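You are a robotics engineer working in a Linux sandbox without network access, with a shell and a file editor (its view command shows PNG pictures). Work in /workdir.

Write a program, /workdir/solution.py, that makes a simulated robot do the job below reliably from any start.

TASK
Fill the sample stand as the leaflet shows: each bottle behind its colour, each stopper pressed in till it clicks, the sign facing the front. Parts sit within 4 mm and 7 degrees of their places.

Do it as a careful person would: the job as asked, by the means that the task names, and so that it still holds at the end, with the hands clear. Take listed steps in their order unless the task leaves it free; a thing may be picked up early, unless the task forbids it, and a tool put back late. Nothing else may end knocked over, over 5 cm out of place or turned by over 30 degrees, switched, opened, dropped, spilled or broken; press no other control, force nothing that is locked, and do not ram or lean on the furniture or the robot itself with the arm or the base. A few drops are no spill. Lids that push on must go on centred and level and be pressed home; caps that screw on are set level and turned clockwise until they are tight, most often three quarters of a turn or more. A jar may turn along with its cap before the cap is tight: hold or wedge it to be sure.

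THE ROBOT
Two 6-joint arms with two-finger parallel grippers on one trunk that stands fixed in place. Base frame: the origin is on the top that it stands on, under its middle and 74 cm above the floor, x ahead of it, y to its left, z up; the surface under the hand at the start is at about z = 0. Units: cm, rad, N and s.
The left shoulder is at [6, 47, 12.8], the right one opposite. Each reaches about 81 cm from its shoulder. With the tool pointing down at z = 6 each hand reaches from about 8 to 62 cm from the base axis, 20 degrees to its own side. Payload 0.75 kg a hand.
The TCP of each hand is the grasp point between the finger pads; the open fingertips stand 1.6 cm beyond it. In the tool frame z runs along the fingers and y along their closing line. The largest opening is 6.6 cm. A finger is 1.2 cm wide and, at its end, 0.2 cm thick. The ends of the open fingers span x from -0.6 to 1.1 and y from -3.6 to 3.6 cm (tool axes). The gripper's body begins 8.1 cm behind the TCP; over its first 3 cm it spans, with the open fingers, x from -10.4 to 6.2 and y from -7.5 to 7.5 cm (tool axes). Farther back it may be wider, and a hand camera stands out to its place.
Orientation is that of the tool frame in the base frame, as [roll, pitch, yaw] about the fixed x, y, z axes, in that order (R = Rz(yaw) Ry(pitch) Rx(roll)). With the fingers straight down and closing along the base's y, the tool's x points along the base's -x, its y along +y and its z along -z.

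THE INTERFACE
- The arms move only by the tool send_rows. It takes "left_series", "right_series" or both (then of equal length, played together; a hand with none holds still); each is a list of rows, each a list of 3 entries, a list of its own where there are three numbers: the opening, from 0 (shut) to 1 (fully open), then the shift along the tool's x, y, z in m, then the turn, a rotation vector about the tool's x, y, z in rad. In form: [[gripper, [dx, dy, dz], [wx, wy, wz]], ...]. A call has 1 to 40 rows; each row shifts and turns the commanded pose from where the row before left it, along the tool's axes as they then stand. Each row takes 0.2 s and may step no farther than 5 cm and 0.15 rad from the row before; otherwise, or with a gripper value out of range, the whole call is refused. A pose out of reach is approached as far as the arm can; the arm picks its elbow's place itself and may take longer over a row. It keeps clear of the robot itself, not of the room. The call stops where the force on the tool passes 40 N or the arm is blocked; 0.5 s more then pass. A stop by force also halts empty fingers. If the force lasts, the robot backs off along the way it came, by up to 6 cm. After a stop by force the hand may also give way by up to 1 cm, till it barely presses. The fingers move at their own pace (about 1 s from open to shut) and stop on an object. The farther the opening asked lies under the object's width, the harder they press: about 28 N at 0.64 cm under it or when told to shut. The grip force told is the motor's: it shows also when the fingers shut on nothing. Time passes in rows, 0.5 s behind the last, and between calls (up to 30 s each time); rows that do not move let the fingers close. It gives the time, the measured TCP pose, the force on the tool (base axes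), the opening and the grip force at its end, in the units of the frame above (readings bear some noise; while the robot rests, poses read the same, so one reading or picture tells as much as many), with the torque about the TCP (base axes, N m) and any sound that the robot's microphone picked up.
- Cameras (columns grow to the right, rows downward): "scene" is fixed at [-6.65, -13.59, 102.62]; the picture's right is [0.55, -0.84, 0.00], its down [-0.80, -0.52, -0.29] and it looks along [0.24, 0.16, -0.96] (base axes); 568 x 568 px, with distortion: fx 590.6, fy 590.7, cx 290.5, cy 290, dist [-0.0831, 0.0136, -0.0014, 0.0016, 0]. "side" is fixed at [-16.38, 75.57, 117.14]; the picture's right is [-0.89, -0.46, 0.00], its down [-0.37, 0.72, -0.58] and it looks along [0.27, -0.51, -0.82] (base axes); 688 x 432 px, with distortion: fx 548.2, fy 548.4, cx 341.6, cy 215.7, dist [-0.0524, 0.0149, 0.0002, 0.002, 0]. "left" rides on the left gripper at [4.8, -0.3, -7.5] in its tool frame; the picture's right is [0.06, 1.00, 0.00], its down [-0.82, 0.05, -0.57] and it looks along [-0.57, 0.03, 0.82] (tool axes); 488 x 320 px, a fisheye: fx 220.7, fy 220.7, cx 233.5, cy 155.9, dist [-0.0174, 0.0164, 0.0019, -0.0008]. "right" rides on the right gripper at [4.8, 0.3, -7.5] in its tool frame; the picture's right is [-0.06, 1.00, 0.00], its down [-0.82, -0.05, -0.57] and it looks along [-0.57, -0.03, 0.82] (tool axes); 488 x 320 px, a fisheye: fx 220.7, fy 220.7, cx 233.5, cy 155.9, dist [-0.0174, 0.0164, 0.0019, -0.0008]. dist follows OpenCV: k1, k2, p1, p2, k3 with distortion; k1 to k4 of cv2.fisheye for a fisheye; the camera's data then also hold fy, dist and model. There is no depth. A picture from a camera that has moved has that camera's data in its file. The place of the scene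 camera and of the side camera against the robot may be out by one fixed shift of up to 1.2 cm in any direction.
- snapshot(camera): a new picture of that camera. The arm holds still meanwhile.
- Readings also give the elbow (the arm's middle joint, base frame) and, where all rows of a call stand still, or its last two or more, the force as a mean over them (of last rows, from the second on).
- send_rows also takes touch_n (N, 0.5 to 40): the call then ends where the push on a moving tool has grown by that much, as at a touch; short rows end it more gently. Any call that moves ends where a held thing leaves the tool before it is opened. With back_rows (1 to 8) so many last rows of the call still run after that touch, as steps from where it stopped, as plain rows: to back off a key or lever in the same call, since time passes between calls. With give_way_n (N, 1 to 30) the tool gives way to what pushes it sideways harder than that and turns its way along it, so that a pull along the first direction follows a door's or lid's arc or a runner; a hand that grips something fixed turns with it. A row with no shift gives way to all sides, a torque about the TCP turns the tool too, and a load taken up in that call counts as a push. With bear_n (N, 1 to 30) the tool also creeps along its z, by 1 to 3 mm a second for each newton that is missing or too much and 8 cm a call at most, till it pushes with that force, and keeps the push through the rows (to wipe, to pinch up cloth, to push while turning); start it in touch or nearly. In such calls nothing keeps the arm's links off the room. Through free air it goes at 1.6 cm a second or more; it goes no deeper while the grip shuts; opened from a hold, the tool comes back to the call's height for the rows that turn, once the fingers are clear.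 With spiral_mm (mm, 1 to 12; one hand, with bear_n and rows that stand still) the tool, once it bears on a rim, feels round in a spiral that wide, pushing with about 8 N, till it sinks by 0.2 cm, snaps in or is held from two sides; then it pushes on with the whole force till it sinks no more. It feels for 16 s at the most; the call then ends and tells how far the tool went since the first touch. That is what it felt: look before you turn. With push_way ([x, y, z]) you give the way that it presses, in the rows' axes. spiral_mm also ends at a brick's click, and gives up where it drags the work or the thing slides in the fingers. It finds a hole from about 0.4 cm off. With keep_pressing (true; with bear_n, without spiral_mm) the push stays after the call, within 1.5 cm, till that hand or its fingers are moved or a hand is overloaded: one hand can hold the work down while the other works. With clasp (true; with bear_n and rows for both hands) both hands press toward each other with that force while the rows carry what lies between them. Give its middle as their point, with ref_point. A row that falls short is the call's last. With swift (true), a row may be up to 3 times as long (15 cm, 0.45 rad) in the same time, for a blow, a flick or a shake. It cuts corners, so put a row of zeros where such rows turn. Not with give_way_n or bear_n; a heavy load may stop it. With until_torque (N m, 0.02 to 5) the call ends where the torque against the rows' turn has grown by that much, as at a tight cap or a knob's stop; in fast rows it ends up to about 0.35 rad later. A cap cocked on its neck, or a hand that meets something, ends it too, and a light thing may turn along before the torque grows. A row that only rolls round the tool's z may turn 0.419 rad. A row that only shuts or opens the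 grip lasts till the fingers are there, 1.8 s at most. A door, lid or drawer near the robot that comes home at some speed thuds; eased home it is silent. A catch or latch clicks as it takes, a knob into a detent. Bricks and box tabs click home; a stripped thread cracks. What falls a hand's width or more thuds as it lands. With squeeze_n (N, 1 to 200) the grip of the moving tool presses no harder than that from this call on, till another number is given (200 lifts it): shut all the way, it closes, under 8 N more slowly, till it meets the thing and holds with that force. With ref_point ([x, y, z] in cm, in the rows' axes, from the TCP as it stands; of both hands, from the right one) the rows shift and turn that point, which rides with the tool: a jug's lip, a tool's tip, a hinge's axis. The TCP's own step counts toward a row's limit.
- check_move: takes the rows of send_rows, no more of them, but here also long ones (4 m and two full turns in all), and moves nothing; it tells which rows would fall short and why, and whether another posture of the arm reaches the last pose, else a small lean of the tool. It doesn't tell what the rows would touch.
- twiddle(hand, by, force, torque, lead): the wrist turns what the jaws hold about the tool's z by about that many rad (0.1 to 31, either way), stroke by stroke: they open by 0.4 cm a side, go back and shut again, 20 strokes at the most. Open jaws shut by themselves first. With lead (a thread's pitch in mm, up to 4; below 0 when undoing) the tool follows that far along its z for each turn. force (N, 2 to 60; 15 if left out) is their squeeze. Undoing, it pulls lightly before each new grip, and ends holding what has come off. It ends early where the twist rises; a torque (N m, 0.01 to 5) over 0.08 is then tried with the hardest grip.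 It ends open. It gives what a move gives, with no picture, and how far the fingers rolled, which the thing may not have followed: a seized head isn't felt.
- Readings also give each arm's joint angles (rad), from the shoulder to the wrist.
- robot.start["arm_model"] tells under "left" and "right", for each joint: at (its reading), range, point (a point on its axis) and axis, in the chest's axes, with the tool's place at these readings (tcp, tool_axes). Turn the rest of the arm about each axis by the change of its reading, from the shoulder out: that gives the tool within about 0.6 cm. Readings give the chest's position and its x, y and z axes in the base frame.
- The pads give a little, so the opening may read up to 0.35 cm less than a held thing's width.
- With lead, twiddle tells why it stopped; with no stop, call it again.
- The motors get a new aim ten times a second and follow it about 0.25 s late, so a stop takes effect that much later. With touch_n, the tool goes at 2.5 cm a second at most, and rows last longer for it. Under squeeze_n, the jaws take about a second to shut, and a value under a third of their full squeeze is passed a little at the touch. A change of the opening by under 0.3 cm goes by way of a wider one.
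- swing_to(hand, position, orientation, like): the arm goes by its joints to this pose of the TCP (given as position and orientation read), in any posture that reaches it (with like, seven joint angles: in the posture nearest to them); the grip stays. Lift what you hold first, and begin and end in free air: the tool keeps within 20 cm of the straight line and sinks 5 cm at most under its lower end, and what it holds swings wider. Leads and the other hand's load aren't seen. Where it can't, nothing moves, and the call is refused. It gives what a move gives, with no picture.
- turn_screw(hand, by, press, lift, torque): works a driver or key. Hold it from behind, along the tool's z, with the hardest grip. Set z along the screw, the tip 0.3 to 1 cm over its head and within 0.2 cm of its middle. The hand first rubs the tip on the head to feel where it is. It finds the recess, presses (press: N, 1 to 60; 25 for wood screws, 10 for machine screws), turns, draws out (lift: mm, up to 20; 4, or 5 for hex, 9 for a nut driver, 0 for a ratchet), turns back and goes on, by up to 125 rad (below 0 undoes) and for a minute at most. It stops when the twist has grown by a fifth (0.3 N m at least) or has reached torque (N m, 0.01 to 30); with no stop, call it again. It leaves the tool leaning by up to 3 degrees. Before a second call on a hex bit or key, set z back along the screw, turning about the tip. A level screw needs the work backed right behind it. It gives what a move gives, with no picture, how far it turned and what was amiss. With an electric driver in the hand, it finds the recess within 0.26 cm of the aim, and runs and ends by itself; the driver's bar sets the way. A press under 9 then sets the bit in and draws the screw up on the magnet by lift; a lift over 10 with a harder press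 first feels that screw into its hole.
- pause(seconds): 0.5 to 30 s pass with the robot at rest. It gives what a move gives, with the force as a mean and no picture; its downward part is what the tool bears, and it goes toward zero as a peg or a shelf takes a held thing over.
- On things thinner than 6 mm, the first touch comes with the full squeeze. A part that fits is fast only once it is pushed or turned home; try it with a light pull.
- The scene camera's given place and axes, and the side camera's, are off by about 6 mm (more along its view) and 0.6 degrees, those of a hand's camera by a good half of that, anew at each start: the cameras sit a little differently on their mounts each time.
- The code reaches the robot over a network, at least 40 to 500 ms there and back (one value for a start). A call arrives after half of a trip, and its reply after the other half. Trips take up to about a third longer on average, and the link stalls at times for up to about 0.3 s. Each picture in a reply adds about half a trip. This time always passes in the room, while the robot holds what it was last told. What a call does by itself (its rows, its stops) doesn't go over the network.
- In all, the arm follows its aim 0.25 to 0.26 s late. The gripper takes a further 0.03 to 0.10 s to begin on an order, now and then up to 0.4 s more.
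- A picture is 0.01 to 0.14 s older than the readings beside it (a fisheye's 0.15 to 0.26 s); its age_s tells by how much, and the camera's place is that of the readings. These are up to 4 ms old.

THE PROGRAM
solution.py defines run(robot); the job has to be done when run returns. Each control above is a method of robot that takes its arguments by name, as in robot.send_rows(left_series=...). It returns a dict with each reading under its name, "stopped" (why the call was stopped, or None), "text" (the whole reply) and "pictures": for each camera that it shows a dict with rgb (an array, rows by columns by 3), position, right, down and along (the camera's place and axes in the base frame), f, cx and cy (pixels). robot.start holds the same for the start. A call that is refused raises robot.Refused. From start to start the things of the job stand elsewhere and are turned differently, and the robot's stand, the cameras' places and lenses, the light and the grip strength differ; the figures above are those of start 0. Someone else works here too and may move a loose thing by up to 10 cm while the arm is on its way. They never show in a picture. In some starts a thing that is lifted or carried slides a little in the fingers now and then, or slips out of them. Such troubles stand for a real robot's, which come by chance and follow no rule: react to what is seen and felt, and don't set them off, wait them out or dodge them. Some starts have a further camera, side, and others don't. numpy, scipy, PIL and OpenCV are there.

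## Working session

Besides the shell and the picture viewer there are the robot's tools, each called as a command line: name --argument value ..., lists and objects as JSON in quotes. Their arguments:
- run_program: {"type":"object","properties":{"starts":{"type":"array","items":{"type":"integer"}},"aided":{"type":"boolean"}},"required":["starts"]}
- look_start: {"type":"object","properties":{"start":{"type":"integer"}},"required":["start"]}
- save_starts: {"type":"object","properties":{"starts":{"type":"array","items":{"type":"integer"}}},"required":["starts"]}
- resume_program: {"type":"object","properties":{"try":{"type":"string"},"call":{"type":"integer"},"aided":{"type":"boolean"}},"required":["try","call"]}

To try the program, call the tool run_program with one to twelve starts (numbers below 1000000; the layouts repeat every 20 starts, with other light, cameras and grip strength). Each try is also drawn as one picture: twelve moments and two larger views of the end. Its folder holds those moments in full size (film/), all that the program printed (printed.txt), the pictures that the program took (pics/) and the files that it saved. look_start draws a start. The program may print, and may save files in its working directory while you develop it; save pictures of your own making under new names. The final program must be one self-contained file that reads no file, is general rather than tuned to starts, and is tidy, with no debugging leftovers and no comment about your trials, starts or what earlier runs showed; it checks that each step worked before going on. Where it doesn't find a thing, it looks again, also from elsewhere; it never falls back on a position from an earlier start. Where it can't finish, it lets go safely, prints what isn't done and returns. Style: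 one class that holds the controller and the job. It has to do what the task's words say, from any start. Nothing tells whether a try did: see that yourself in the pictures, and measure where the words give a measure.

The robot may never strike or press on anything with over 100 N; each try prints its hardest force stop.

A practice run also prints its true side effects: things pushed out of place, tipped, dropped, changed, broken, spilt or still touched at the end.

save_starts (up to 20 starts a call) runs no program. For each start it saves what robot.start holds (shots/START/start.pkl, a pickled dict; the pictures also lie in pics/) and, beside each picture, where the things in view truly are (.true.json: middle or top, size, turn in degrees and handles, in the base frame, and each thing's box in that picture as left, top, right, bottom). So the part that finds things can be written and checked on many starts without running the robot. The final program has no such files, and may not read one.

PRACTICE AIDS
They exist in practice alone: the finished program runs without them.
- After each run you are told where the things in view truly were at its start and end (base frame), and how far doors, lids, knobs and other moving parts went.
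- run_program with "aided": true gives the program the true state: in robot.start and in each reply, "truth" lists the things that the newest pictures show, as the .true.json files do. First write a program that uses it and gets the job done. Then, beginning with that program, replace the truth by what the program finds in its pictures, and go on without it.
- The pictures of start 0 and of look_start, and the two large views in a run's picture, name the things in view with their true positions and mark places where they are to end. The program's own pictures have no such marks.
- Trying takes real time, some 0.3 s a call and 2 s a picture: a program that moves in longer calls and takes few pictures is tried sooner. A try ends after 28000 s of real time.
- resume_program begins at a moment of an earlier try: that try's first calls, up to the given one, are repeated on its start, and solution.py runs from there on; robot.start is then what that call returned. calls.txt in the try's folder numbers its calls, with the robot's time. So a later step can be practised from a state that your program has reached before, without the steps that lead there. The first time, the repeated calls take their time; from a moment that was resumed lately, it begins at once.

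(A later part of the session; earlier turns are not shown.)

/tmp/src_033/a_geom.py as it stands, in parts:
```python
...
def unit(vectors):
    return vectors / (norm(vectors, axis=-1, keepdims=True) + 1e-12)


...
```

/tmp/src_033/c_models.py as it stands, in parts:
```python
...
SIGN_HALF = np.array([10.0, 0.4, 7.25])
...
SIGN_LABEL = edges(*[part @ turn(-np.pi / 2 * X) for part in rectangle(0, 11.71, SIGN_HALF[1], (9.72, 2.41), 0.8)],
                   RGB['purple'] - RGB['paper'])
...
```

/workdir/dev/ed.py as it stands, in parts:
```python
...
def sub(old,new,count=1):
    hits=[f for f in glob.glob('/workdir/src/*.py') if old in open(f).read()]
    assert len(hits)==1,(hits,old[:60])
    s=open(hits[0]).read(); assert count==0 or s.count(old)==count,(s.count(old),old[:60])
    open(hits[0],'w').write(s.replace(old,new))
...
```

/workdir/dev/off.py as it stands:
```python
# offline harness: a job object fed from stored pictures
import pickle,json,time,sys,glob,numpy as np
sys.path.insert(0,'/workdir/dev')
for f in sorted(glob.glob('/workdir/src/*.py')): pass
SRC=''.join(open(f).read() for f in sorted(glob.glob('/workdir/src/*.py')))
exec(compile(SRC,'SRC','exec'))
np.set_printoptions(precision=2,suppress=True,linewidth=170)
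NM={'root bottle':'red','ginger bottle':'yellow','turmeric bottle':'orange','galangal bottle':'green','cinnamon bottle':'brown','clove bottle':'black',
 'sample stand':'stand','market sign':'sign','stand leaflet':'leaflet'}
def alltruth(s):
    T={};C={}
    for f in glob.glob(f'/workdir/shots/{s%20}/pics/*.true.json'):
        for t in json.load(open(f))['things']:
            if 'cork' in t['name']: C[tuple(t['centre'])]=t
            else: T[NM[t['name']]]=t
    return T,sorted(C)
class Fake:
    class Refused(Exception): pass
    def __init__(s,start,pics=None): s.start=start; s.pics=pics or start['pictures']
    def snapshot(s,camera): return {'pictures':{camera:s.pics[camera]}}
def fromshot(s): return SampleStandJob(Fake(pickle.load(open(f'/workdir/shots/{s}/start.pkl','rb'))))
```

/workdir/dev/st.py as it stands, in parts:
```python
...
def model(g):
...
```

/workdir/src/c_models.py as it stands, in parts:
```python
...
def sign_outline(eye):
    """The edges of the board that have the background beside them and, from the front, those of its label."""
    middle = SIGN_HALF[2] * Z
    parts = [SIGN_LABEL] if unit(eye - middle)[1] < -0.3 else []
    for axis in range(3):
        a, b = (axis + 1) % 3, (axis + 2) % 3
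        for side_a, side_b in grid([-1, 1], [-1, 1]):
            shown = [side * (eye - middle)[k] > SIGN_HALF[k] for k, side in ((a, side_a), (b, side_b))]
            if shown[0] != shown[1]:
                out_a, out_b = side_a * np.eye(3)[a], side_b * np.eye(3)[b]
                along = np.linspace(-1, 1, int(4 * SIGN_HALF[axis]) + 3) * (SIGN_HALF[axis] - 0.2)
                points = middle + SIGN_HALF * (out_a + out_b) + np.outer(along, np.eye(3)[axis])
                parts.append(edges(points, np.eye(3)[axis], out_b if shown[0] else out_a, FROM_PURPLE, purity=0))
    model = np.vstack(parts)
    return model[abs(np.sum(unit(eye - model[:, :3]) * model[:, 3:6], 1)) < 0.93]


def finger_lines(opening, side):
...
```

```bash
cd /workdir; cat src/e_move.py src/f_plan.py
```

```text
    # -------------------------------------------------------------- weighing poses

    def bearing(self, hand, place):
        return heading(place - self.shoulder[hand])

    def strain(self, hand, pose, slack=0.0):
        """A cost for being near the arm's limits; infinite beyond them."""
        q = self.joints_for(hand, pose)
        margin = np.r_[q - JOINT_MIN, JOINT_MAX - q]
        if margin.min() < -slack:
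            return np.inf
        return 2.5 * np.sum(np.maximum(1 - margin / COMFORT, 0) ** 2) + 0.2 * q[3] ** 2 + 0.05 * q[5] ** 2

    def dislike(self, pose):
        """A cost for holding the tool as it was when something went wrong."""
        return 2.0 * sum(norm(pose[:2, 3] - other[:2, 3]) < 3 and norm(pose[:3, :3] - other[:3, :3]) < 0.6
                         for other in self.shunned)

    @staticmethod
    def room(poses, shape, solids, table=True):
        """The least gap, beyond what they need, between the points of a shape at the poses and the solids."""
        points = apply(np.array(poses), shape[0])
        gaps = distance(points, solids)
        return np.min((np.minimum(gaps, points[..., 2]) if table else gaps) - shape[1])

    def obstacles(self, hand, *left_out):
        return self.solids(*left_out) + self.body() + self.limb(OTHER[hand], self.parking(OTHER[hand]))

    def easiest(self, hand, poses, rise, opening, hard, soft):
        """The cost and the best of the poses to come straight down on, clear of hard and far from soft solids."""
        shape, best = hand_points(opening), (np.inf, None)
        strains = [self.strain(hand, pose) + self.strain(hand, raised(pose, rise)) + self.dislike(pose)
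                   for pose in poses]
        for k in np.argsort(strains):
            if strains[k] >= best[0]:
                break
            way = [raised(poses[k], height) for height in np.linspace(0, rise, 4)]
            cost = strains[k] + 4 * max(1 - self.room(way, shape, soft, table=False) / 1.5, 0) ** 2
            if cost < best[0] and self.room(way, shape, hard) > 0 and self.permitted(hand, way[::-1], opening):
                best = cost, poses[k]
        return best

    def permitted(self, hand, way, opening):
        """Whether the robot lets the tool go through the poses; it is asked only if they pass near an arm's base."""
        if self.room(way, hand_points(opening), self.body(BASE_GUARD), table=False) > 0:
            return True
        way = arc(self.where(hand), way[0], self.shoulder[hand])[::3] + way
        series = rows([self.reading(hand)] + [self.reading_for(hand, pose) for pose in way], opening)
        return 'short' not in self.robot.check_move(**{hand + '_series': series})['text']

    def vantages(self, hand, point, yaws, reach, slant, avoid):
        """Poses from which the hand's camera sees the point, those nearest to the wished one first."""
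        options = []
        for yaw, aside, steeper, farther in grid(yaws, wrap(circle(20)), (-0.2, 0, 0.2, 0.4, 0.6), (0, 5, 10, 16)):
            pose = viewpoint(point, yaw + aside, reach + farther, slant + steeper)
            cost = 2 * aside ** 2 + 6 * steeper ** 2 + 0.15 * farther
            options.append((cost + self.strain(hand, pose) + self.dislike(pose) if cost < 12 else np.inf, pose))
        costs, poses = map(np.array, zip(*options))
        costs += 4 * blocked(point, (poses @ self.local[EYE[hand]])[:, :3, 3], self.solids())
        shape, solids = hand_points(self.opening[hand]), self.obstacles(hand) + self.body(BASE_GUARD) + list(avoid)
        return (poses[k] for k in np.argsort(costs)
                if costs[k] < np.inf and self.room([poses[k]], shape, solids) > (2 if hand in self.calibrated else 4))

    def parking(self, hand):
        """Out of the other arm's way; with a load, well within the table's edge."""
        x, y, yaw = (28, 45, 0) if self.load(hand) else (23, 64, 0.8)
        return tool((x, y * SIDE[hand], 28), yaw * SIDE[hand])

    def aloft(self, hand, pose, height):
        """The pose lifted to the height and drawn in till the arm reaches it."""
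        pose = raised(pose, max(height - pose[2, 3], 0))
        wrist = apply(pose, -HAND_LENGTH * Z) - self.shoulder[hand] - self.arm[hand][6:9]
        excess = norm(wrist[:2]) - np.sqrt(max(59.0 ** 2 - wrist[2] ** 2, 0))
        return frame(-max(excess, 0) * unit(wrist * (1, 1, 0))) @ pose

    def route(self, hand, goal):
        """Poses that lead up, across and down to the goal, no higher than the things on the way require."""
        start, load = self.where(hand), self.load(hand)
        points, need = hand_points(self.width(hand) if load else max(self.opening[hand], self.width(hand)))
        if load:
            carried = skin(moved(self.local[load], SOLIDS[KIND[load]]))
            points, need = np.vstack([points, carried]), np.r_[need, np.full(len(carried), 0.2)]
        shape, solids = (points, need), self.solids(load) + self.body(ARM_BASE + BASE_GUARD) + self.limb(OTHER[hand])
        ends = min(self.room([start, goal], shape, solids) - 0.2, 0.3)
        best = (-np.inf, None)
        for stops in self.crossings(hand, start, goal):
            across = [pose for a, b in zip(stops, stops[1:]) for pose in arc(a, b, self.shoulder[hand])]
            path = line(start, stops[0]) + across + line(stops[-1], goal)
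            if all(self.strain(hand, pose, slack=0.1) < np.inf for pose in across + [goal]):
                spare = min(self.room(across, shape, solids) - 1.5, self.room(path, shape, solids) - ends)
                spare -= 0.5 * any(self.strain(hand, pose) == np.inf for pose in across)
                best = max(best, (spare, path), key=lambda option: option[0])
                if spare >= 0:
                    break
        return best[1] if best[0] > -1.2 else None

    def crossings(self, hand, start, goal):
        """Lists of stops from over the start to over the goal: straight, drawn in, or turning beside the things."""
        lowest = max(start[2, 3], goal[2, 3])
        ends = [[self.aloft(hand, pose, lowest + extra) for pose in (start, goal)] for extra in (0, 3, 6, 9, 13, 18)]
        for up, over in ends:
            yield up, over
            yield up, self.drawn_in(hand, up), self.drawn_in(hand, over), over
        for bearing in (0, 0.5 * SIDE[hand]):
            for up, over in ends:
                yield up, self.swung(hand, up, bearing), self.swung(hand, over, bearing), over

    def drawn_in(self, hand, pose):
        """The pose with its wrist brought to a middling radius and its yaw in line with the arm."""
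        bearing = self.bearing(hand, pose[:3, 3])
        axes = turn((bearing - yaw_of(pose)) * Z) @ pose[:3, :3]
        place = self.shoulder[hand] + turn(bearing * Z) @ (38 * X) + HAND_LENGTH * axes[:, 2]
        return frame((*place[:2], pose[2, 3]), axes)

    def swung(self, hand, pose, bearing):
        """The pose with its wrist brought in and swung round the shoulder to the bearing."""
        wrist = apply(pose, -HAND_LENGTH * Z) - self.shoulder[hand]
        change = flat(0, 0, bearing) @ frame((32 - norm(wrist[:2])) * X) @ flat(0, 0, -heading(wrist))
        return frame(self.shoulder[hand]) @ change @ frame(-self.shoulder[hand]) @ pose

    # -------------------------------------------------------------- moving

    def send(self, hand, targets, hold=1, **options):
        """Go through the poses, given as they should read. False if a touch ended the move."""
        shoulder, poses = frame(self.shoulder[hand]), [self.reading(hand)]
        for target in targets:
            poses += line(poses[-1], shoulder @ within_limits(hand, inv(shoulder) @ target), 4.5, 0.14)
        series = rows(poses + poses[-1:] * hold, self.opening[hand])
        for first in range(0, len(series), 40):
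            self.accept(self.robot.send_rows(**{hand + '_series': series[first:first + 40]}, **options))
            stopped, text = self.reply['stopped'], self.reply['text']
            if 'as much as was asked' in text or 'bear_n' in options:
                return False
            if stopped or targets and 'short by' in text:
                self.check_load(hand)
                raise RuntimeError(f'the {hand} arm was stopped: {stopped or "out of reach"}')
        return True

    def reach_any(self, hand, goals):
        """Go to the first of the goals to which there is a free way; False if there is none."""
        path = next(filter(None, (self.route(hand, goal) for goal in goals)), None)
        if path:
            self.send(hand, [self.reading_for(hand, raised(pose, 0.5)) for pose in path])
            self.check_load(hand)
        return bool(path)

    def travel(self, hand, goal):
        if not self.reach_any(hand, [goal]):
            self.shunned.append(goal)
            raise RuntimeError(f'the {hand} hand finds no free way')

    def visit(self, hand, point, yaws, reach, slant=0.55, avoid=()):
        """Bring the hand's camera to where it sees the point; False if it can't get there."""
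        return self.reach_any(hand, islice(self.vantages(hand, point, yaws, reach, slant, avoid), 0, 60, 2))

    def park(self, hand):
        if norm(self.where(hand)[:3, 3] - self.parking(hand)[:3, 3]) > 5:
            self.opening[hand] = 0 if self.load(hand) else FULL_OPENING
            self.travel(hand, self.parking(hand))

    def grip(self, hand, opening, hold=2):
        self.opening[hand] = opening
        self.send(hand, [], hold)

    def slide(self, hand, shift, step, **options):
        start = self.reading(hand)
        return self.send(hand, line(start, frame(shift) @ start, step), **options)

    def lift(self, hand, height):
        """Go straight up; the joints' friction would draw the tool inward as it starts."""
        start = self.reading(hand)
        outward = turn(self.bearing(hand, start[:3, 3]) * Z) @ (0.3, 0, 1)
        top = self.aloft(hand, self.where(hand), self.where(hand)[2, 3] + height)
        first = frame(outward) @ start
        last = frame(outward + top[:3, 3] - self.where(hand)[:3, 3]) @ start
        self.send(hand, line(start, first, 0.6) + line(first, last, 1.0))
        self.check_load(hand)

    def lower(self, hand, z, force, beyond=0.0):
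        """Go straight down to a height, or till something holds the tool up; returns how far that is above."""
        self.clicked = False
        for _ in range(6):
            before = self.where(hand)[2, 3]
            if before < z + 0.15 or self.clicked:
                break
            free = self.slide(hand, (z - beyond - before) * Z, 0.4, touch_n=force)
            if not free and before - self.where(hand)[2, 3] < 0.25:
                break
        return self.where(hand)[2, 3] - z

    def settle(self, hand, goal, tip, tolerance):
        """Come down on the goal always the same way, so that the joints' friction acts alike each time."""
        target = self.reading_for(hand, goal)
        above = raised(target, SETTLE_RISE)
        aside = frame(turn(self.bearing(hand, goal[:3, 3]) * Z) @ (0, 0.9, 0.4)) @ above
        for _ in range(4):
            self.send(hand, [aside, aside, above] + line(above, target, 0.7))
            miss = apply(self.reading(hand), tip) - apply(target, tip)
            askew = untwist(self.reading(hand) @ inv(target))[3:]
            if norm(miss[:2]) < tolerance and abs(miss[2]) < 0.4 and norm(askew) < 0.02:
                break
        self.check_load(hand)

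    def align(self, hand, goal, tips, tolerance, watch):
        """Settle on goal() and watch() by turns, till the tips lie over their places."""
        for attempt in range(5):
            if norm(self.where(hand)[:2, 3] - goal()[:2, 3]) > 2 or self.where(hand)[2, 3] > goal()[2, 3] + 5:
                self.travel(hand, raised(goal(), SETTLE_RISE))
            self.settle(hand, goal(), tips.mean(0), 0.7 * tolerance)
            watch()
            miss = apply(self.where(hand), tips) - apply(goal(), tips)
            if norm(miss[:, :2], axis=1).max() < tolerance * (1 + 0.25 * attempt):
                return
        raise RuntimeError(f'the {hand} hand does not come to rest on its mark')

    def check_load(self, hand):
        name = self.load(hand)
        if name and not self.holds(hand, name):
            raise RuntimeError(f'{name} has slipped out of the fingers')

    def holds(self, hand, name):
        least, most = WIDTH[KIND[name]]
        return least < self.width(hand) < most

    # -------------------------------------------------------------- choosing hands and grips

    def grips(self, name):
        """Groups of tool poses that hold a part; those of a group hold it alike."""
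        pose, kind = self.where(name), KIND[name]
        if kind == 'sign':
            return [[pose @ grip] for grip in SIGN_GRIPS]
        if tilt_of(pose) < 0.3:
            return [[pinch(apply(pose, PAD_HEIGHT[kind] * Z), yaw, lean) for yaw in circle(24)] for lean in LEANS]
        if tilt_of(pose) > 2.8:
            pad = apply(pose, (MIDDLE[kind] + 0.3) * Z)
            return [[pinch(pad, yaw, lean) for yaw in circle(24)] for lean in LYING_LEANS]
        return [[pinch(apply(pose, height * Z), heading(pose[:3, 2]) + flip, lean)]
                for height, flip, lean in grid(LYING_PADS[kind], (0, np.pi), LYING_LEANS)]

    def picking(self, hand, name, poses, extra=()):
        """The cost and the best of the tool poses for taking a part."""
        kind = KIND[name]
        return self.easiest(hand, poses, PICK_RISE[kind] + SETTLE_RISE + 1, OPENING[kind],
                            self.obstacles(hand) + list(extra),
                            self.obstacles(hand, name, 'holder') if kind != 'stopper' else self.obstacles(hand, 'tray'))

    def seat(self, name):
        base, pose = SEATS[name]
        return self.where(base) @ pose

    def placing(self, hand, name, held):
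        """The cost and the best tool pose for seating a part that lies so in the hand."""
        kind, seat = KIND[name], self.seat(name)
        poses = [seat @ flat(0, 0, spin) @ inv(held) for spin in circle(24 if kind in ROUND else 1)]
        soft = self.solids_of(other for other in ('leaflet',) + PARTS if other not in (name, SEATS[name][0]))
        cost, pose = self.easiest(hand, poses, CLEAR_HEIGHT - seat[2, 3], OPENING[kind],
                                  self.obstacles(hand, name), soft + self.body())
        return cost + awkwardness(held), pose

    def best_placing(self, name):
        """The least cost at which a bottle or a stopper could be seated, by either hand with any grip."""
        pad = PAD_HEIGHT[KIND[name]] * Z
        return min(self.placing(hand, name, inv(pinch(pad, 0, lean)))[0] for hand in HANDS for lean in LEANS)

    def setting(self, hand, name, held):
        """The cost and the tool pose for putting a part on the table: upright, else on its side."""
        kind = KIND[name]
        cost, pose = self.free_spot(hand, name, held, [np.eye(4)])
        if pose is None and kind in ROUND:
            cost, pose = self.free_spot(hand, name, held, LAID[kind], lambda place: self.rightable(name, place))
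            cost += LAYING_COST
        return cost, pose

    def free_spot(self, hand, name, held, attitudes, suits=lambda place: True):
        """The cost and the tool pose for putting a part down in one of the attitudes, if possible between the arms."""
        attitudes = [pose for pose in attitudes if self.room([pose @ inv(held)], hand_points(FULL_OPENING), []) > 0]
        solids, part = self.obstacles(hand, name), (skin(SOLIDS[KIND[name]]), 1.5)
        spots = grid(np.arange(12, 50, 3), np.arange(-51, 52, 3), [2])
        gaps = distance(spots, solids, 9)
        reaches = np.max([norm(spots - self.shoulder[side], axis=1) for side in HANDS], 0)
        order = [k for k in np.argsort(reaches - 2 * gaps) if gaps[k] > 4]
        best = (np.inf, None)
        for count, k in enumerate(order[:6] + order[6::3] if attitudes else []):
            places = [flat(*spots[k, :2], spin) @ attitude for spin in circle(16) for attitude in attitudes]
            poses = [place @ inv(held) for place in places if self.strain(hand, place @ inv(held)) < np.inf
                     and self.room([place], part, solids, False) > 0 and suits(place)]
            best = min(best, self.easiest(hand, poses, 8, FULL_OPENING, solids, solids), key=lambda option: option[0])
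            if best[0] < (1.5 if count < 5 else np.inf):
                break
        return best

    def rightable(self, name, place):
        """Whether a hand could take up a part that lies at the place with a grip that lets it stand it upright."""
        kind = KIND[name]
        grip = pinch(apply(place, PAD_HEIGHT[kind] * Z), heading(-place[:3, 2]), max(LYING_LEANS))
        way = [grip, raised(grip, 8)]
        return (any(sum(self.strain(hand, pose) for pose in way) < 3 for hand in HANDS) and
                self.room(way, hand_points(FULL_OPENING), self.solids(name) + self.body(BASE_GUARD), False) > 2)

    def handover(self, hand, held, offers):
        """The cost, the sign's pose and the other hand's grip for passing it on; offers lists (cost, grip)."""
        other, shape = OTHER[hand], hand_points(OPENING['sign'])
        giver = moved(inv(held), GRIPPER + fingers(OPENING['sign']))
        best = (np.inf, None, None)
        for cost, grip in offers:
            if cost >= best[0]:
                break
            way = [raised(grip, height) for height in (-PICK_RISE['sign'] - 1, 0, 3, 6)]
            if self.room(way, shape, giver, table=False) < 0.6:
                continue
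            for pose in MEETINGS:
                total = cost + self.strain(hand, raised(pose @ inv(held), 5))
                total += self.strain(other, raised(pose @ grip, 7)) if total < best[0] else 0
                if total < best[0] and self.room([pose @ inv(held), pose @ grip], shape, self.solids('sign')) > 2:
                    best = total, pose, grip
        return best

    def offers(self, hand):
        """The grips with which a hand could seat the sign, with their costs, the cheapest first."""
        costs = [self.placing(hand, 'sign', inv(grip))[0] for grip in SIGN_GRIPS]
        return [(costs[k], SIGN_GRIPS[k]) for k in np.argsort(costs) if costs[k] < np.inf]

    def detour(self, hand, name):
        """A function that gives the cost of seating a part, held in a given way, by passing it on first."""
        if name == 'sign':
            offers = self.offers(OTHER[hand])
            return lambda held: PASSING_COST + awkwardness(held) + self.handover(hand, held, offers)[0]
        best = self.best_placing(name)
        return lambda held: PASSING_COST + awkwardness(held) + best + self.setting(hand, name, held)[0]

    def choose_grip(self, name):
        """The hand and the tool pose with which a part is best taken, seeing where it has to go, or twice None."""
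        options = []
        for hand in HANDS:
            for poses in self.grips(name):
                cost, pose = self.picking(hand, name, poses)
                if pose is not None:
                    held = centred(inv(pose) @ self.where(name), KIND[name])
                    options.append([cost + self.placing(hand, name, held)[0], hand, pose, cost, held])
        if not options:
            return None, None
        best, detours = min(options, key=lambda option: option[0]), {}
        for option in sorted(options, key=lambda option: option[3] + awkwardness(option[4])):
            _, hand, _, cost, held = option
            if cost + PASSING_COST + awkwardness(held) < best[0]:
                detours[hand] = detours.get(hand) or self.detour(hand, name)
                option[0] = min(option[0], cost + detours[hand](held))
                best = min(best, option, key=lambda option: option[0])
        return best[1:3] if best[0] < np.inf else (None, None)

    def choose_push(self, name):
        """The hand, its first pose and the shift with which a push best brings a part into the open."""
        pose, kind = self.where(name), KIND[name]
        part, solids = (skin(SOLIDS[kind]), 0), self.solids(name) + self.body()
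        best = (np.inf, None, None, None)
        for end, aside in grid(circle(2 if kind == 'bottle' else 4), (-0.5, -0.25, 0, 0.25, 0.5)):
            way = heading(pose[:3, 2]) + end
            shift = turn((way + aside) * Z) @ (PUSH_LENGTH * X)
            tip = self.middle(name) - turn(way * Z) @ (MIDDLE[kind] * X) - 2.2 * unit(shift)
            gaps = [self.room([frame(share * shift) @ pose], part, solids, False) for share in (0, 0.3, 0.6, 0.85)]
            if min(gaps) < gaps[0] - 0.3:
                continue
            for hand in HANDS:
                obstacles = self.obstacles(hand, name)
                poses = [pinch(tip, yaw, lean) for yaw, lean in grid(circle(16), LEANS)]
                poses = [start for start in poses if self.strain(hand, frame(shift) @ start) < np.inf and
                         self.room(line(start, frame(shift) @ start), hand_points(0), obstacles) > 0]
                cost, start = self.easiest(hand, poses, 6, 0, self.obstacles(hand), obstacles)
                best = min(best, (cost - 3 * min(gaps[-1], 3), hand, start, shift), key=lambda option: option[0])
        if best[0] == np.inf:
            raise RuntimeError(f'{name} is out of reach')
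        return best[1:]
```

```bash
cd /workdir; wc src/*.py; sed -n 1,330p src/g_job.py
```

```text
  280  1555 11075 src/a_geom.py
  201  1486 10352 src/b_cam.py
  293  2137 16130 src/c_models.py
  374  2338 20228 src/d_see.py
  224  1510 12445 src/e_move.py
  149  1107  8935 src/f_plan.py
  384  2008 18879 src/g_job.py
 1905 12141 98044 total
    # -------------------------------------------------------------- looking for things

    def overviews(self):
        """Pictures of the table, from one place after the other."""
        for camera in [camera for camera in ('scene', 'side') if EYE[camera] in self.local]:
            for hand in HANDS:
                self.park(hand)
            yield self.look(camera)
        for hand in [hand for hand in HANDS if not self.load(hand)]:
            if 'stand' in self.local:
                self.calibrate(hand)
            for point in LOOKOUTS * (1, SIDE[hand], 1):
                self.park(OTHER[hand])
                if self.visit(hand, point, [self.bearing(hand, point)], 36):
                    yield self.look(hand)

    def find(self, *names):
        """Look from more and more places till all the things are found standing on the table."""
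        stand_missing = 'stand' in names
        for view in self.overviews():
            for kind in STEP:
                self.discover(view, [name for name in names if KIND[name] == kind and name not in self.local])
                if kind == 'stand' and 'stand' in self.local and self.track(view, 'stand', 12):
                    stand_missing = False
                if kind == 'sign' and view['camera'] in self.calibrated:
                    for name in self.glance(view, BOTTLES):
                        self.identify(view, name)
            missing = [name for name in names if name not in self.local or name == 'stand' and stand_missing]
            if not missing:
                return
        raise RuntimeError('not found: ' + ', '.join(missing))

    def seek(self, name):
        """Look for a lost bottle or stopper, and examine each place at which it may have come to rest."""
        for view in self.overviews():
            self.track(view, 'stand', 12)
            self.follow_tray(view)
            for point in self.suspects(view, name):
                if distance(point[None], self.decoys)[0] > 0 and self.examine(name, point):
                    return
        self.decoys = []
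        self.missed.append(name)
        raise RuntimeError(f'not found: {name}')

    def examine(self, name, point):
        """Work out from three sides how a round part lies near the point; False if it isn't there."""
        self.forget(name)
        hand = min(HANDS, key=lambda hand: norm(point - self.shoulder[hand]))
        self.park(OTHER[hand])
        self.opening[hand] = FULL_OPENING
        views = [self.look(hand) for aside in (-1.2, 0, 1.2)
                 if self.visit(hand, point, [self.bearing(hand, point) + aside], 23, 0.6)]
        score, pose = self.resting(views, name, point) if views else (0, None)
        if score > LEAST_RESEMBLANCE[KIND[name]]:
            self.place(name, None, pose, sigma(0.2, 0.1, 0.02, 0.08, pose))
            if self.track(views[-1], name):
                return True
            self.visit(hand, self.middle(name), [self.bearing(hand, point)], 20)
            if self.track(self.look(hand), name):
                return True
            self.forget(name)
        self.decoys.append(post(3, -5, 5, frame(point)))
        return False

    def survey(self):
        self.find(*[name for name in ('stand', 'leaflet', 'tray', 'sign') + BOTTLES if name not in self.local])
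        self.place('holder', 'sign', frame(-self.where('sign')[2, 3] * Z), sigma(0.1, 0.1, 0.01, 0.01))
        for name, seat in zip(STOPPERS, TRAY_SEATS):
            self.place(name, 'tray', frame(seat), sigma(0.1, 0.04, 0.01, 0.01))
        for hand in HANDS[::-1]:
            self.calibrate(hand)

    def calibrate(self, hand):
        """Learn the errors of an arm and its camera by looking at the stand from all round."""
        if hand in self.calibrated:
            return
        self.park(OTHER[hand])
        fingers_seen, stand_seen = self.observe_fingers(self.look(hand)), 0
        for aside, reach, slant in CALIBRATION_VIEWS:
            point = apply(self.where('stand'), STAND_TOP * Z)
            self.visit(hand, point, [self.bearing(hand, point) + aside], reach, slant)
            view = self.look(hand)
            fingers_seen += self.observe_fingers(view)
            stand_seen += self.track(view, 'stand', 2 if stand_seen else 8) or self.track(view, 'stand', 14)
            if fingers_seen and stand_seen >= 4:
                self.calibrated.add(hand)
                return
        raise RuntimeError(f'the {hand} camera could not be calibrated')

    def glance(self, view, names):
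        """Follow those of the loose parts that should be in sight; yields the ones that are seen."""
        for name in names:
            if self.parent.get(name, 'lost') is None and self.in_sight(view, name):
                if self.track(view, name, 2) or self.track(view, name, 12):
                    yield name

    def inspect(self, hand, name):
        """Look at a part that is to be taken, and at those that stand round it."""
        view = self.look(hand)
        if self.parent[name] == 'tray':
            self.follow_tray(view)
        if not (self.track(view, name, 2) or self.parent[name] != 'tray' and self.track(view, name, 12)):
            return None
        list(self.glance(view, [other for other in BOTTLES + ('sign',) if other != name]))
        return view

    def identify(self, view, name):
        """Whether a bottle's label has the colour that it was taken for; if not, the two bottles change names."""
        pose = facing(self.where(name)[None], view['pose'][:3, 3])
        colour = max(BOTTLES, key=lambda colour: rate(view, MARKS[colour][:2], pose)[0])
        if colour == name or self.parent.get(colour):
            return True
        self.forget(name)
        for new, place in ((name, self.local.get(colour)), (colour, pose[0])):
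            if place is not None:
                self.place(new, None, place, sigma(0.5, 0.02, 0.002, 0.01, place))
        return False

    def check_face(self, view):
        """Make sure that the sign's print is on the side that is taken for its front."""
        pose = self.where('sign')
        if not np.allclose(faced(view, pose), pose):
            self.place('sign', None, faced(view, pose), sigma(0.3, 0.02, 0.002, 0.02))
            self.track(view, 'sign')

    # -------------------------------------------------------------- taking parts

    def approach(self, hand, name, yaw):
        """A close picture of a part, from one side after the other; a part that isn't there is forgotten."""
        self.park(OTHER[hand])
        self.opening[hand] = FULL_OPENING
        for aside, reach in ((0, 20), (0.9, 26), (-0.9, 32)):
            point = apply(self.where(name), CORE[KIND[name]])
            self.visit(hand, point, yaw + aside + np.array([0.8, -0.8] if name == 'sign' else [0]), reach)
            view = self.inspect(hand, name)
            if view:
                return view
        self.forget(name)
        raise RuntimeError(f'{name} is no longer where it was')

    def fetch(self, name):
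        if name not in self.local:
            return self.find(name) if name == 'sign' else self.seek(name)
        hand, pose = self.choose_grip(name)
        if hand is None:
            return self.dislodge(name)
        view = self.approach(hand, name, yaw_of(pose))
        if self.seated(name):
            return self.done.add(name)
        if name in BOTTLES and not self.identify(view, name):
            return
        if name == 'sign':
            self.check_face(view)
        chosen, pose = self.choose_grip(name)
        if chosen == hand:
            self.grasp(hand, name, pose)
            self.lift(hand, DEPTH[KIND[name]] + 3)

    def dislodge(self, name):
        """Push a part that the fingers can't get round into the open."""
        if name == 'sign' or not self.examine(name, self.middle(name)):
            self.forget(name)
            raise RuntimeError(f'{name} is not within reach')
        if self.choose_grip(name)[0]:
            return
        hand, start, shift = self.choose_push(name)
        self.park(OTHER[hand])
        self.opening[hand] = 0
        self.align(hand, lambda: raised(start, 4), PAD[None], 0.2, lambda: None)
        if self.lower(hand, start[2, 3], 4) > 0.7:
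            raise RuntimeError(f'the fingers met something beside {name}')
        self.slide(hand, shift, 0.5, touch_n=10)
        self.lift(hand, 6)
        self.examine(name, self.middle(name) + 0.8 * shift)

    def grasp(self, hand, name, pose):
        """Come down on a part with the tool at the pose and shut the fingers."""
        kind, grip = KIND[name], inv(self.where(name)) @ pose

        def check():
            view = self.look(hand)
            if not self.track(view, name, 0 if name == 'sign' else 1.5) and self.in_sight(view, name):
                raise RuntimeError(f'{name} is not under the fingers')

        self.opening[hand] = OPENING[kind]
        self.align(hand, lambda: raised(self.where(name) @ grip, PICK_RISE[kind]), PAD[None], 0.18, check)
        if self.lower(hand, (self.where(name) @ grip)[2, 3], 6) > 0.7:
            raise RuntimeError(f'the fingers met something over {name}')
        held = inv(self.where(hand)) @ self.where(name)
        self.grip(hand, 0)
        if not self.holds(hand, name):
            raise RuntimeError(f'{name} was not gripped')
        if self.parent[name] == 'tray':
            self.loosen('tray', sigma(0.2, 0, 0, 0.015))
        if name == 'sign' and self.parent.get('holder') == 'sign':
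            self.attach('holder', None)
        self.place(name, hand, centred(held, kind), np.zeros((6, 6)))
        self.loosen(name, 0.1 * self.play(name) + sigma(0.02, 0.02, 0.003, 0.003))

    # -------------------------------------------------------------- bringing them to their places

    def deliver(self, hand, name):
        """Seat the part in the hand, or pass it on where that is easier."""
        self.park(OTHER[hand])
        held = self.local[name]
        cost, pose = self.placing(hand, name, held)
        if cost > PASSING_COST and cost >= self.detour(hand, name)(held):
            return self.hand_over(hand) if name == 'sign' else self.set_down(hand, name)
        seat = self.seat(name)
        self.travel(hand, raised(pose, CLEAR_HEIGHT - seat[2, 3]))
        if name == 'sign':
            self.send_observer(hand, pose, seat)
        if not (self.watch(hand, name)[1] or self.track(self.look('scene'), 'stand', 12)):
            return self.find('stand')
        slid = untwist(inv(held) @ self.local[name])
        if norm(self.seat(name)[:3, 3] - seat[:3, 3]) < 1.5 and norm(slid[3:5]) < 0.15:
            self.insert(hand, name, pose)

    def send_observer(self, hand, pose, sign):
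        """Bring the free hand to where it sees the face of the sign, held by the other with the tool at the pose."""
        other, point = OTHER[hand], apply(sign, 6 * Z)
        avoid = self.limb(hand) + self.limb(hand, pose) + moved(sign, SOLIDS['sign'])
        self.opening[other] = FULL_OPENING
        self.visit(other, point, yaw_of(sign) + np.array([0.5, -0.5]) * np.pi, 35, 1.0, avoid)

    def watch(self, hand, name):
        """Look at a part and its seat, at the sign also from the other hand; returns whether each showed."""
        base, seat_seen = SEATS[name][0], False
        for camera in (OTHER[hand], hand) if name == 'sign' else (hand,):
            view = self.look(camera)
            seat_seen |= self.track(view, 'stand') or self.in_sight(view, 'stand') and self.track(view, 'stand', 12)
            seat_seen |= base != 'stand' and self.track(view, base)
            part_seen = self.track(view, name)
        return part_seen, seat_seen

    def insert(self, hand, name, pose):
        """Bring a part over its seat, lower it in, let go and check it."""
        kind, (base, seat) = KIND[name], SEATS[name]
        spin = flat(0, 0, yaw_of(inv(self.seat(name)) @ pose @ self.local[name]) if kind in ROUND else 0)

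        def check():
            if not self.watch(hand, name)[1]:
                raise RuntimeError(f'the seat of {name} cannot be made out')

        for aside in (0, 0, -0.2, 0.2) if kind == 'sign' else (0, 0, 0):
            def goal(height=DEPTH[kind] + 1):
                return raised(self.seat(name) @ frame(aside * Y) @ spin @ inv(self.local[name]), height)

            self.align(hand, goal, apply(self.local[name], FEET[kind]), 0.1, check)
            if self.press(hand, name, goal(0)):
                break
            self.lift(hand, goal()[2, 3] + 1 - self.where(hand)[2, 3])
            self.loosen(name, 0.1 * self.play(name))
            check()
        else:
            raise RuntimeError(f'{name} does not go in')
        self.release(hand, name, base, seat @ spin, OPENING[kind])
        if self.watch(hand, name)[0] and self.seated(name):
            self.done.add(name)

    def press(self, hand, name, home):
        """Lower a part into its seat, a round one feeling for it if need be; True if the tool got home."""
        def arrived():
            miss = self.where(hand)[:3, 3] - home[:3, 3]
            return self.clicked if name in STOPPERS else miss[2] < 0.6 and norm(miss) < 1.2

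        self.lower(hand, home[2, 3], 4, 0.4)
        for options in ({'bear_n': 8}, {'bear_n': 10, 'spiral_mm': 4}):
            if name != 'sign' and not arrived():
                self.send(hand, [], hold=8, push_way=(-self.where(hand)[2, :3]).tolist(), **options)
        self.loosen('stand', sigma(0.1, 0, 0, 0.005))
        return arrived()

    def release(self, hand, name, parent, pose, opening):
        """Let go little by little, so that the part comes to rest between the fingers."""
        self.place(name, parent, pose, sigma(0.1 if parent else 0.3, 0.03, 0.03 if name == 'sign' else 0.005, 0.005))
        for gap in self.width(hand) + np.array([0.35, 0.7]):
            self.grip(hand, gap, hold=10 if name == 'sign' else 2)
        self.grip(hand, opening)
        self.lift(hand, PICK_RISE[KIND[name]] + 2)

    def set_down(self, hand, name):
        """Put a part on a free spot of the table; it is examined if it may roll or has given trouble."""
        held = self.local[name]
        _, pose = self.setting(hand, name, held)
        if pose is None and name != 'sign':
            _, pose = self.free_spot(hand, name, held, [grounded((tool(Z, 0) @ held)[:3, :3], SOLIDS[KIND[name]])])
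        if pose is None:
            raise RuntimeError(f'there is no free spot for {name}')
        spot = pose @ held
        self.travel(hand, raised(pose, 5))
        self.track(self.look(hand), name)
        pose = spot @ inv(self.local[name])
        self.settle(hand, raised(pose, 1.5), self.local[name][:3, 3], 0.4)
        if self.lower(hand, pose[2, 3], 3, 0.5) > 0.7:
            raise RuntimeError(f'something is under {name}')
        self.release(hand, name, None, frame((*self.where(name)[:2, 3], spot[2, 3]), spot[:3, :3]), FULL_OPENING)
        if tilt_of(spot) > 0.3 or self.shunned:
            self.examine(name, self.middle(name))

    def hand_over(self, hand):
        """Pass the sign to the other hand in the air."""
        other = OTHER[hand]
        _, meeting, grip = self.handover(hand, self.local['sign'], self.offers(other))
        if meeting is None:
            raise RuntimeError('the sign cannot be passed on')
        pose = meeting @ inv(self.local['sign'])
        self.travel(hand, raised(pose, SETTLE_RISE))
        self.settle(hand, pose, PAD, 0.5)
        self.send_observer(hand, pose, meeting)
        self.track(self.look(other), 'sign')
        self.grasp(other, 'sign', self.where('sign') @ grip)
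        self.grip(hand, OPENING['sign'])
        self.lift(hand, PICK_RISE['sign'] + 2)
        self.park(hand)
        self.check_load(other)

    # -------------------------------------------------------------- the job

    def seated(self, name):
        base, seat = SEATS[name]
        if self.parent.get(name) != base:
            return False
        miss, middle = inv(seat) @ self.local[name], MIDDLE[KIND[name]] * Z
        return norm(apply(miss, middle) - middle) < 0.33 and tilt_of(miss) < 0.1

    def recover(self):
        """After a trouble, give up what has slipped out and get the hands clear of the things."""
        for hand in HANDS:
            name = self.load(hand)
```

```bash
cd /workdir; sed -n 330,400p src/g_job.py; echo ------; sed -n 72,201p src/b_cam.py; sed -n 1,25p src/c_models.py; cat dev/ed.py dev/build.sh
```

```text
            name = self.load(hand)
            if name and not self.holds(hand, name):
                at_seat = norm(self.where(name)[:3, 3] - self.seat(name)[:3, 3]) < DEPTH[KIND[name]] + 1.5
                self.forget(name)
                if at_seat:
                    self.place(name, *SEATS[name], sigma(0.1, 0.5, 0.03, 0.01))
            if not self.load(hand):
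                self.grip(hand, max(self.opening[hand], min(self.width(hand) + 2, FULL_OPENING)))
            if self.where(hand)[2, 3] < 20:
                self.lift(hand, 6)

    def complete(self, name):
        """Work on a part, step by step and again after each trouble, till it is seated."""
        self.shunned, self.decoys, troubled = [], [], False
        for _ in range(24):
            if name in self.done or len(self.shunned) > 12 or self.missed.count(name) > 1:
                break
            if troubled:
                troubled = not self.attempt(self.recover)
                if not troubled and len(self.shunned) > 3 and name != 'sign' and self.parent.get(name, 'lost') is None:
                    troubled = not self.attempt(self.examine, name, self.middle(name))
            elif self.parent.get(name) in HANDS:
                troubled = not self.attempt(self.deliver, self.parent[name], name)
            else:
                troubled = not self.attempt(self.fetch, name)
        for hand in 3 * HANDS:
            if self.load(hand) and not self.attempt(self.set_down, hand, self.load(hand)):
                self.attempt(self.recover)

    def attempt(self, step, *arguments):
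        """Do a step; if it fails, say why and remember how the hands stood."""
        try:
            step(*arguments)
            return True
        except (RuntimeError, self.robot.Refused) as trouble:
            self.shunned += [self.where(hand) for hand in HANDS]
            self.note(trouble)
            return False

    def note(self, trouble):
        print('trouble:', trouble)

    def run(self):
        if self.attempt(self.survey) or self.attempt(self.recover) and self.attempt(self.survey):
            for name in 2 * BOTTLES + 2 * STOPPERS + 2 * ('sign', *STOPPERS):
                if SEATS[name][0] in self.done | {'stand'} and not any(map(self.load, HANDS)):
                    self.complete(name)
        for hand in HANDS:
            self.attempt(self.park, hand)
        missing = [name for name in PARTS if name not in self.done]
        print('not done: ' + ', '.join(missing) if missing else 'the stand is filled')


def run(robot):
    SampleStandJob(robot).run()
------
    if colour not in view['likeness']:
        image, burnt, wanted = view['image'], view['burnt'], tint(RGB[colour])
        light = np.sum(image * ~burnt, -1) / (~burnt @ RGB[colour] + 1)
        shown = tint(np.maximum(image, burnt * light[..., None] * RGB[colour]))
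        tolerance = 0.11 + 0.3 * norm(wanted[:2])
        view['likeness'][colour] = np.exp(-np.sum((shown - wanted) ** 2, -1) / tolerance ** 2)
    return view['likeness'][colour]


def rate(view, marks, poses):
    """How well the picture shows coloured marks at each pose: near 1 if all match, below 0 if none.

    marks lists (points, colour, weight); a negative weight asks for any other colour."""
    total = np.zeros(len(poses))
    for points, colour, weight in marks:
        evidence = (likeness(view, colour) - 0.35) * (view['free'] > 0)
        total += weight * evidence[cells(view, poses, points)].mean(1)
    return total / sum(0.65 * weight if weight > 0 else -0.35 * weight for _, _, weight in marks)


def covered(view, solids):
    """A mask of the pixels in which the solids show."""
    mask = np.zeros_like(view['free'])
    for solid in solids:
        points = apply(inv(view['pose']), skin([solid]))
        if points[:, 2].max() > 1:
            cv2.fillConvexPoly(mask, cv2.convexHull(np.int32(project(view, points[points[:, 2] > 1]) + 0.5)), 1)
    return cv2.dilate(mask, np.ones((5, 5))) > 0


def evidence(view, colours, grounds, free):
    """For each of a thing's colours, an image that is 1 where it shows, 0 at its other colours and -1 on the ground.

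    grounds gives, for each colour of the ground, the mask in which it is to be expected."""
    tints = tint(view['image'])
    weights = np.array([mask * np.exp(-np.sum((tints - tint(RGB[colour])) ** 2, -1) / 0.04) + 1e-20
                        for colour, mask in {**dict.fromkeys(colours, 1), **grounds}.items()])
    shares = weights[:len(colours)] / weights.sum(0)
    return dict(zip(colours, (shares + shares.sum(0) - 1) * free))


def facing(poses, eye):
    """The poses, turned about their z until their x faces the eye."""
    x, y, _ = np.einsum('ni,nij->jn', eye - poses[:, :3, 3], poses[:, :3, :3])
    spin = np.tile(np.eye(4), (len(poses), 1, 1))
    spin[:, :3, :3] = Rotation.from_rotvec(np.outer(np.arctan2(y, x), Z)).as_matrix()
    return poses @ spin


def scatter(places, attitudes):
    """Every attitude (a pose) shifted to every place."""
    poses = np.repeat(np.array(attitudes)[None], len(places), 0)
    poses[:, :, :3, 3] += places[:, None]
    return poses.reshape(-1, 4, 4)


def square(centre, reach, step):
    """Places on the table round a centre; the reach may differ along x and y."""
    counts = np.round(np.broadcast_to(reach, 2) / step)
    return grid(*[middle + step * np.arange(-count, count + 1) for middle, count in zip(centre, counts)], [0])


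def jostle(poses, step, angles):
    """The poses, each shifted a step every level way and turned on the spot by each angle."""
    turned = np.repeat(poses[None], len(angles), 0)
    turned[:, :, :3, :3] = np.array([turn(angle * Z) for angle in angles])[:, None] @ poses[:, :3, :3]
    return scatter(step * square((0, 0), 1, 1), turned.reshape(-1, 4, 4))


def edges(points, along, outward, step, purity=0.6, weight=1.0):
    """Rows of place, direction, outward direction, outward step of colour, purity and weight.

    The purity is how closely the step in the picture has to match."""
    points = np.asarray(points, float)
    parts = [np.broadcast_to(part, points.shape) for part in (points, along, outward, unit(np.array(step, float)))]
    return np.c_[np.hstack(parts), np.full(len(points), purity), np.full(len(points), weight)]


def seek_edges(view, seen, model, width):
    """For each edge point in sight, the matching colour step within width pixels, if any."""
    place = project(view, apply(seen, model[:, :3]))
    along = project(view, apply(seen, model[:, :3] + 0.01 * model[:, 3:6])) - place
    outward = project(view, apply(seen, model[:, :3] + 0.01 * model[:, 6:9])) - place
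    normal = unit(np.c_[along[:, 1], -along[:, 0]])
    normal *= np.where(np.sum(normal * outward, 1) < 0, -1, 1)[:, None]
    steps = np.arange(-width - 1, width + 1.01, 0.5)
    track = place[:, None] + steps[None, :, None] * normal[:, None]
    free = sample(view['free'], track) > 250
    profile = sample(view['image'], track)
    slope = profile[:, 2:] - profile[:, :-2]
    match = np.einsum('nsc,nc->ns', slope, model[:, 9:12])
    match = np.where(match > model[:, 12:13] * norm(slope, axis=2), match, 0.3 * match)
    peak = (match[:, 1:-1] >= match[:, 2:]) & (match[:, 1:-1] > match[:, :-2]) & free[:, :-4] & free[:, 4:]
    rank = peak * np.sqrt(np.maximum(match[:, 1:-1], 0)) * np.exp(-0.5 * (steps[2:-2] / width) ** 2)
    rows, k = np.arange(len(model)), rank.argmax(1)
    a, b, c = match[rows, k], match[rows, k + 1], match[rows, k + 2]
    offset = steps[k + 2] + 0.25 * (a - c) / np.minimum(a - 2 * b + c, -1e-6)
    visible = free[:, len(steps) // 2]
    return visible, visible & peak[rows, k] & (b > 2), place + offset[:, None] * normal, normal


def fit_edges(view, seen, spread, outline, widths, start):
    """Fit a thing's pose in the camera's frame, which is expected with a covariance in its own frame.

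    outline(eye) gives the edges that show from the eye; they are sought round the pose start.
    Returns how many edge points fit, their share of those in sight, the pose and its covariance."""
    prior, x = inv(spread), untwist(inv(seen) @ start)
    for width in widths:
        pose = seen @ twist(x)
        model = outline(inv(pose)[:3, 3])
        if len(model) < 8:
            return 0, 0.0, seen, spread
        visible, found, target, normal = seek_edges(view, pose, model, width)
        if found.sum() < 8:
            return 0, 0.0, seen, spread
        points, target, normal = model[found, :3], target[found], normal[found]
        for _ in range(3):
            local = apply(seen @ twist(x), points)
            place = project(view, local)
            miss = np.sum((place - target) * normal, 1)
            slope = np.stack([np.sum((project(view, local + 1e-3 * d) - place) * normal, 1)
                              for d in seen[:3, :3].T], 1) * 1e3
            jacobian = np.c_[slope, np.cross(points @ turn(x[3:]).T, slope)]
            weight = model[found, 13] / (1 + (miss / (0.22 * width)) ** 2) / (0.25 * width ** 2)
            information = jacobian.T @ (jacobian * weight[:, None]) + prior
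            x = x - np.linalg.solve(information, jacobian.T @ (weight * miss) + prior @ x)
    good = int(np.sum(abs(miss) < np.maximum(1, 0.05 * norm(slope, axis=1))))
    return good, good / visible.sum(), seen @ twist(x), inv(information)


# ------------------------------------------------------------------ the things
# Each thing's frame lies under its middle, z up; the front of the stand and the sign is toward -y.

BOTTLES = ('red', 'yellow', 'orange', 'green', 'brown', 'black')
STOPPERS = tuple(f'stopper {number}' for number in range(1, 7))
PARTS = BOTTLES + STOPPERS + ('sign',)
KIND = {**{name: name for name in ('stand', 'tray', 'leaflet', 'holder', 'sign')},
        **dict.fromkeys(BOTTLES, 'bottle'), **dict.fromkeys(STOPPERS, 'stopper')}
ROUND = ('bottle', 'stopper')

STAND_TOP, STAND_HALF = 4.0, (16.38, 5.12)
HOLES = np.c_[5.2 * (np.arange(6) - 2.5), np.full(6, -0.6), np.zeros(6)]
HOLE_FLOOR, HOLE_RADIUS, PATCH_Y, PATCH_HALF = 1.4, 1.91, -3.85, (2.0, 0.85)
SLOT_FLOOR, SLOT_Y, SLOT_HALF = 2.05, 3.61, (10.06, 0.435)
SIGN_HALF = np.array([10.0, 0.4, 7.25])
TRAY_SEATS = grid([-5.5, 0, 5.5], [-2.8, 2.8], [0.7])
STOPPER_SEAT = 7.1                  # above the foot of its bottle
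LEAFLET_FACE = frame(-9.65 * Y, turn(-0.468 * X))
SOLIDS = {
    'stand': [block((16.5, 5.2), 0, STAND_TOP)],
    'tray': [block((8.3, 5.5), 0, 1.8)],
    'holder': [block((11.6, 2.0), 0, 2.4)],
    'leaflet': [block((21.5, 3), 0, 30, LEAFLET_FACE @ frame(2.5 * Y))],
    'sign': [block(SIGN_HALF[:2], 0, 2 * SIGN_HALF[2])],
    'bottle': [post(1.7, 0, 6.7), post(1.25, 6.7, 8.2)],
import glob
def sub(old,new,count=1):
    hits=[f for f in glob.glob('/workdir/src/*.py') if old in open(f).read()]
    assert len(hits)==1,(hits,old[:60])
    s=open(hits[0]).read(); assert count==0 or s.count(old)==count,(s.count(old),old[:60])
    open(hits[0],'w').write(s.replace(old,new))
def method(name,new):
    """replace a whole method/function"""
    import re
    for f in glob.glob('/workdir/src/*.py'):
        s=open(f).read(); m=re.search(r'^( *)(@staticmethod\n *)?def '+name+r'\(',s,re.M)
        if m:
            ind=len(m[1]); e=re.search(r'\n\n+(?= {0,%d}\S)|\n*\Z'%ind,s[m.end():]); 
            open(f,'w').write(s[:m.start()]+new.strip('\n')+s[m.end()+e.start():]); return
    raise KeyError(name)
#!/bin/bash
# dev/build.sh [dev [extra files]]
cd /workdir
if [ "$1" = dev ]; then shift; cat src/*.py dev/wrap.py "$@" > solution.py; else cat src/*.py > solution.py; fi
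python -m py_compile solution.py && wc -l solution.py
```

```bash
cd /workdir; cat > /tmp/e_a.py <<'EOF'
exec(open('/workdir/dev/ed.py').read())
sub('''    """The edges of the board that have the background beside them and, from the front, those of its label."""
    middle = SIGN_HALF[2] * Z
    parts = [SIGN_LABEL] if unit(eye - middle)[1] < -0.3 else []
''','''    """The edges of the board that have the background beside them and, from the front, those of its label.

    From behind, the foot is left out, as the rim of the slot would be taken for it."""
    middle = SIGN_HALF[2] * Z
    behind = unit(eye - middle)[1]
    parts = [SIGN_LABEL] if behind < -0.3 else []
''')
sub('''    model = np.vstack(parts)
    return model[abs(np.sum(unit(eye - model[:, :3]) * model[:, 3:6], 1)) < 0.93]
''','''    model = np.vstack(parts)
    end_on = abs(np.sum(unit(eye - model[:, :3]) * model[:, 3:6], 1)) >= 0.93
    return model[~end_on & ((model[:, 2] > 0.1) | (behind <= 0.3))]
''')
EOF
python /tmp/e_a.py && dev/build.sh && (time python dev/mock.py 4,6) 2>&1 | tail -20; cat runs/034_start506/out.txt | grep -n -i "trouble" ; cat runs/033_start506/printed.txt runs/033_start500/printed.txt
```

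```text
1909 solution.py
4 the stand is filled
   troubles 0 t 559 cpu 26 {} []
6 the stand is filled
   troubles 0 t 568 cpu 28 {} []

real	0m55.187s
user	0m54.859s
sys	0m0.231s
trouble: black has slipped out of the fingers
trouble: stopper 2 has slipped out of the fingers
trouble: the seat of stopper 2 cannot be made out
trouble: the seat of stopper 2 cannot be made out
trouble: the right arm was stopped: out of reach
trouble: the right arm was stopped: out of reach
trouble: the right arm was stopped: out of reach
trouble: the right arm was stopped: out of reach
the stand is filled
trouble: the right arm was stopped: out of reach
the stand is filled
```

```bash
cd /workdir; ls runs/033_start506 runs/033_start506/pics | head -20; ls runs/033_start506/pics | wc -l; wc -l runs/033_start506/calls.txt; grep -n -i "short" runs/033_start506/calls.txt | cut -c1-400 | head; sed -n 1,5p runs/033_start506/calls.txt | cut -c1-400
```

```text
runs/033_start506:
calls.txt
film
film.png
pics
printed.txt
solution.py

runs/033_start506/pics:
000_left.json
000_left.png
000_right.json
000_right.png
000_scene.json
000_scene.png
000_side.json
000_side.png
005_scene.json
005_scene.png
006_side.json
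280
555 runs/033_start506/calls.txt
1 6.9 s send_rows
2 14.3 s send_rows
3 14.6 s snapshot
4 27.3 s snapshot
5 28.6 s snapshot
```

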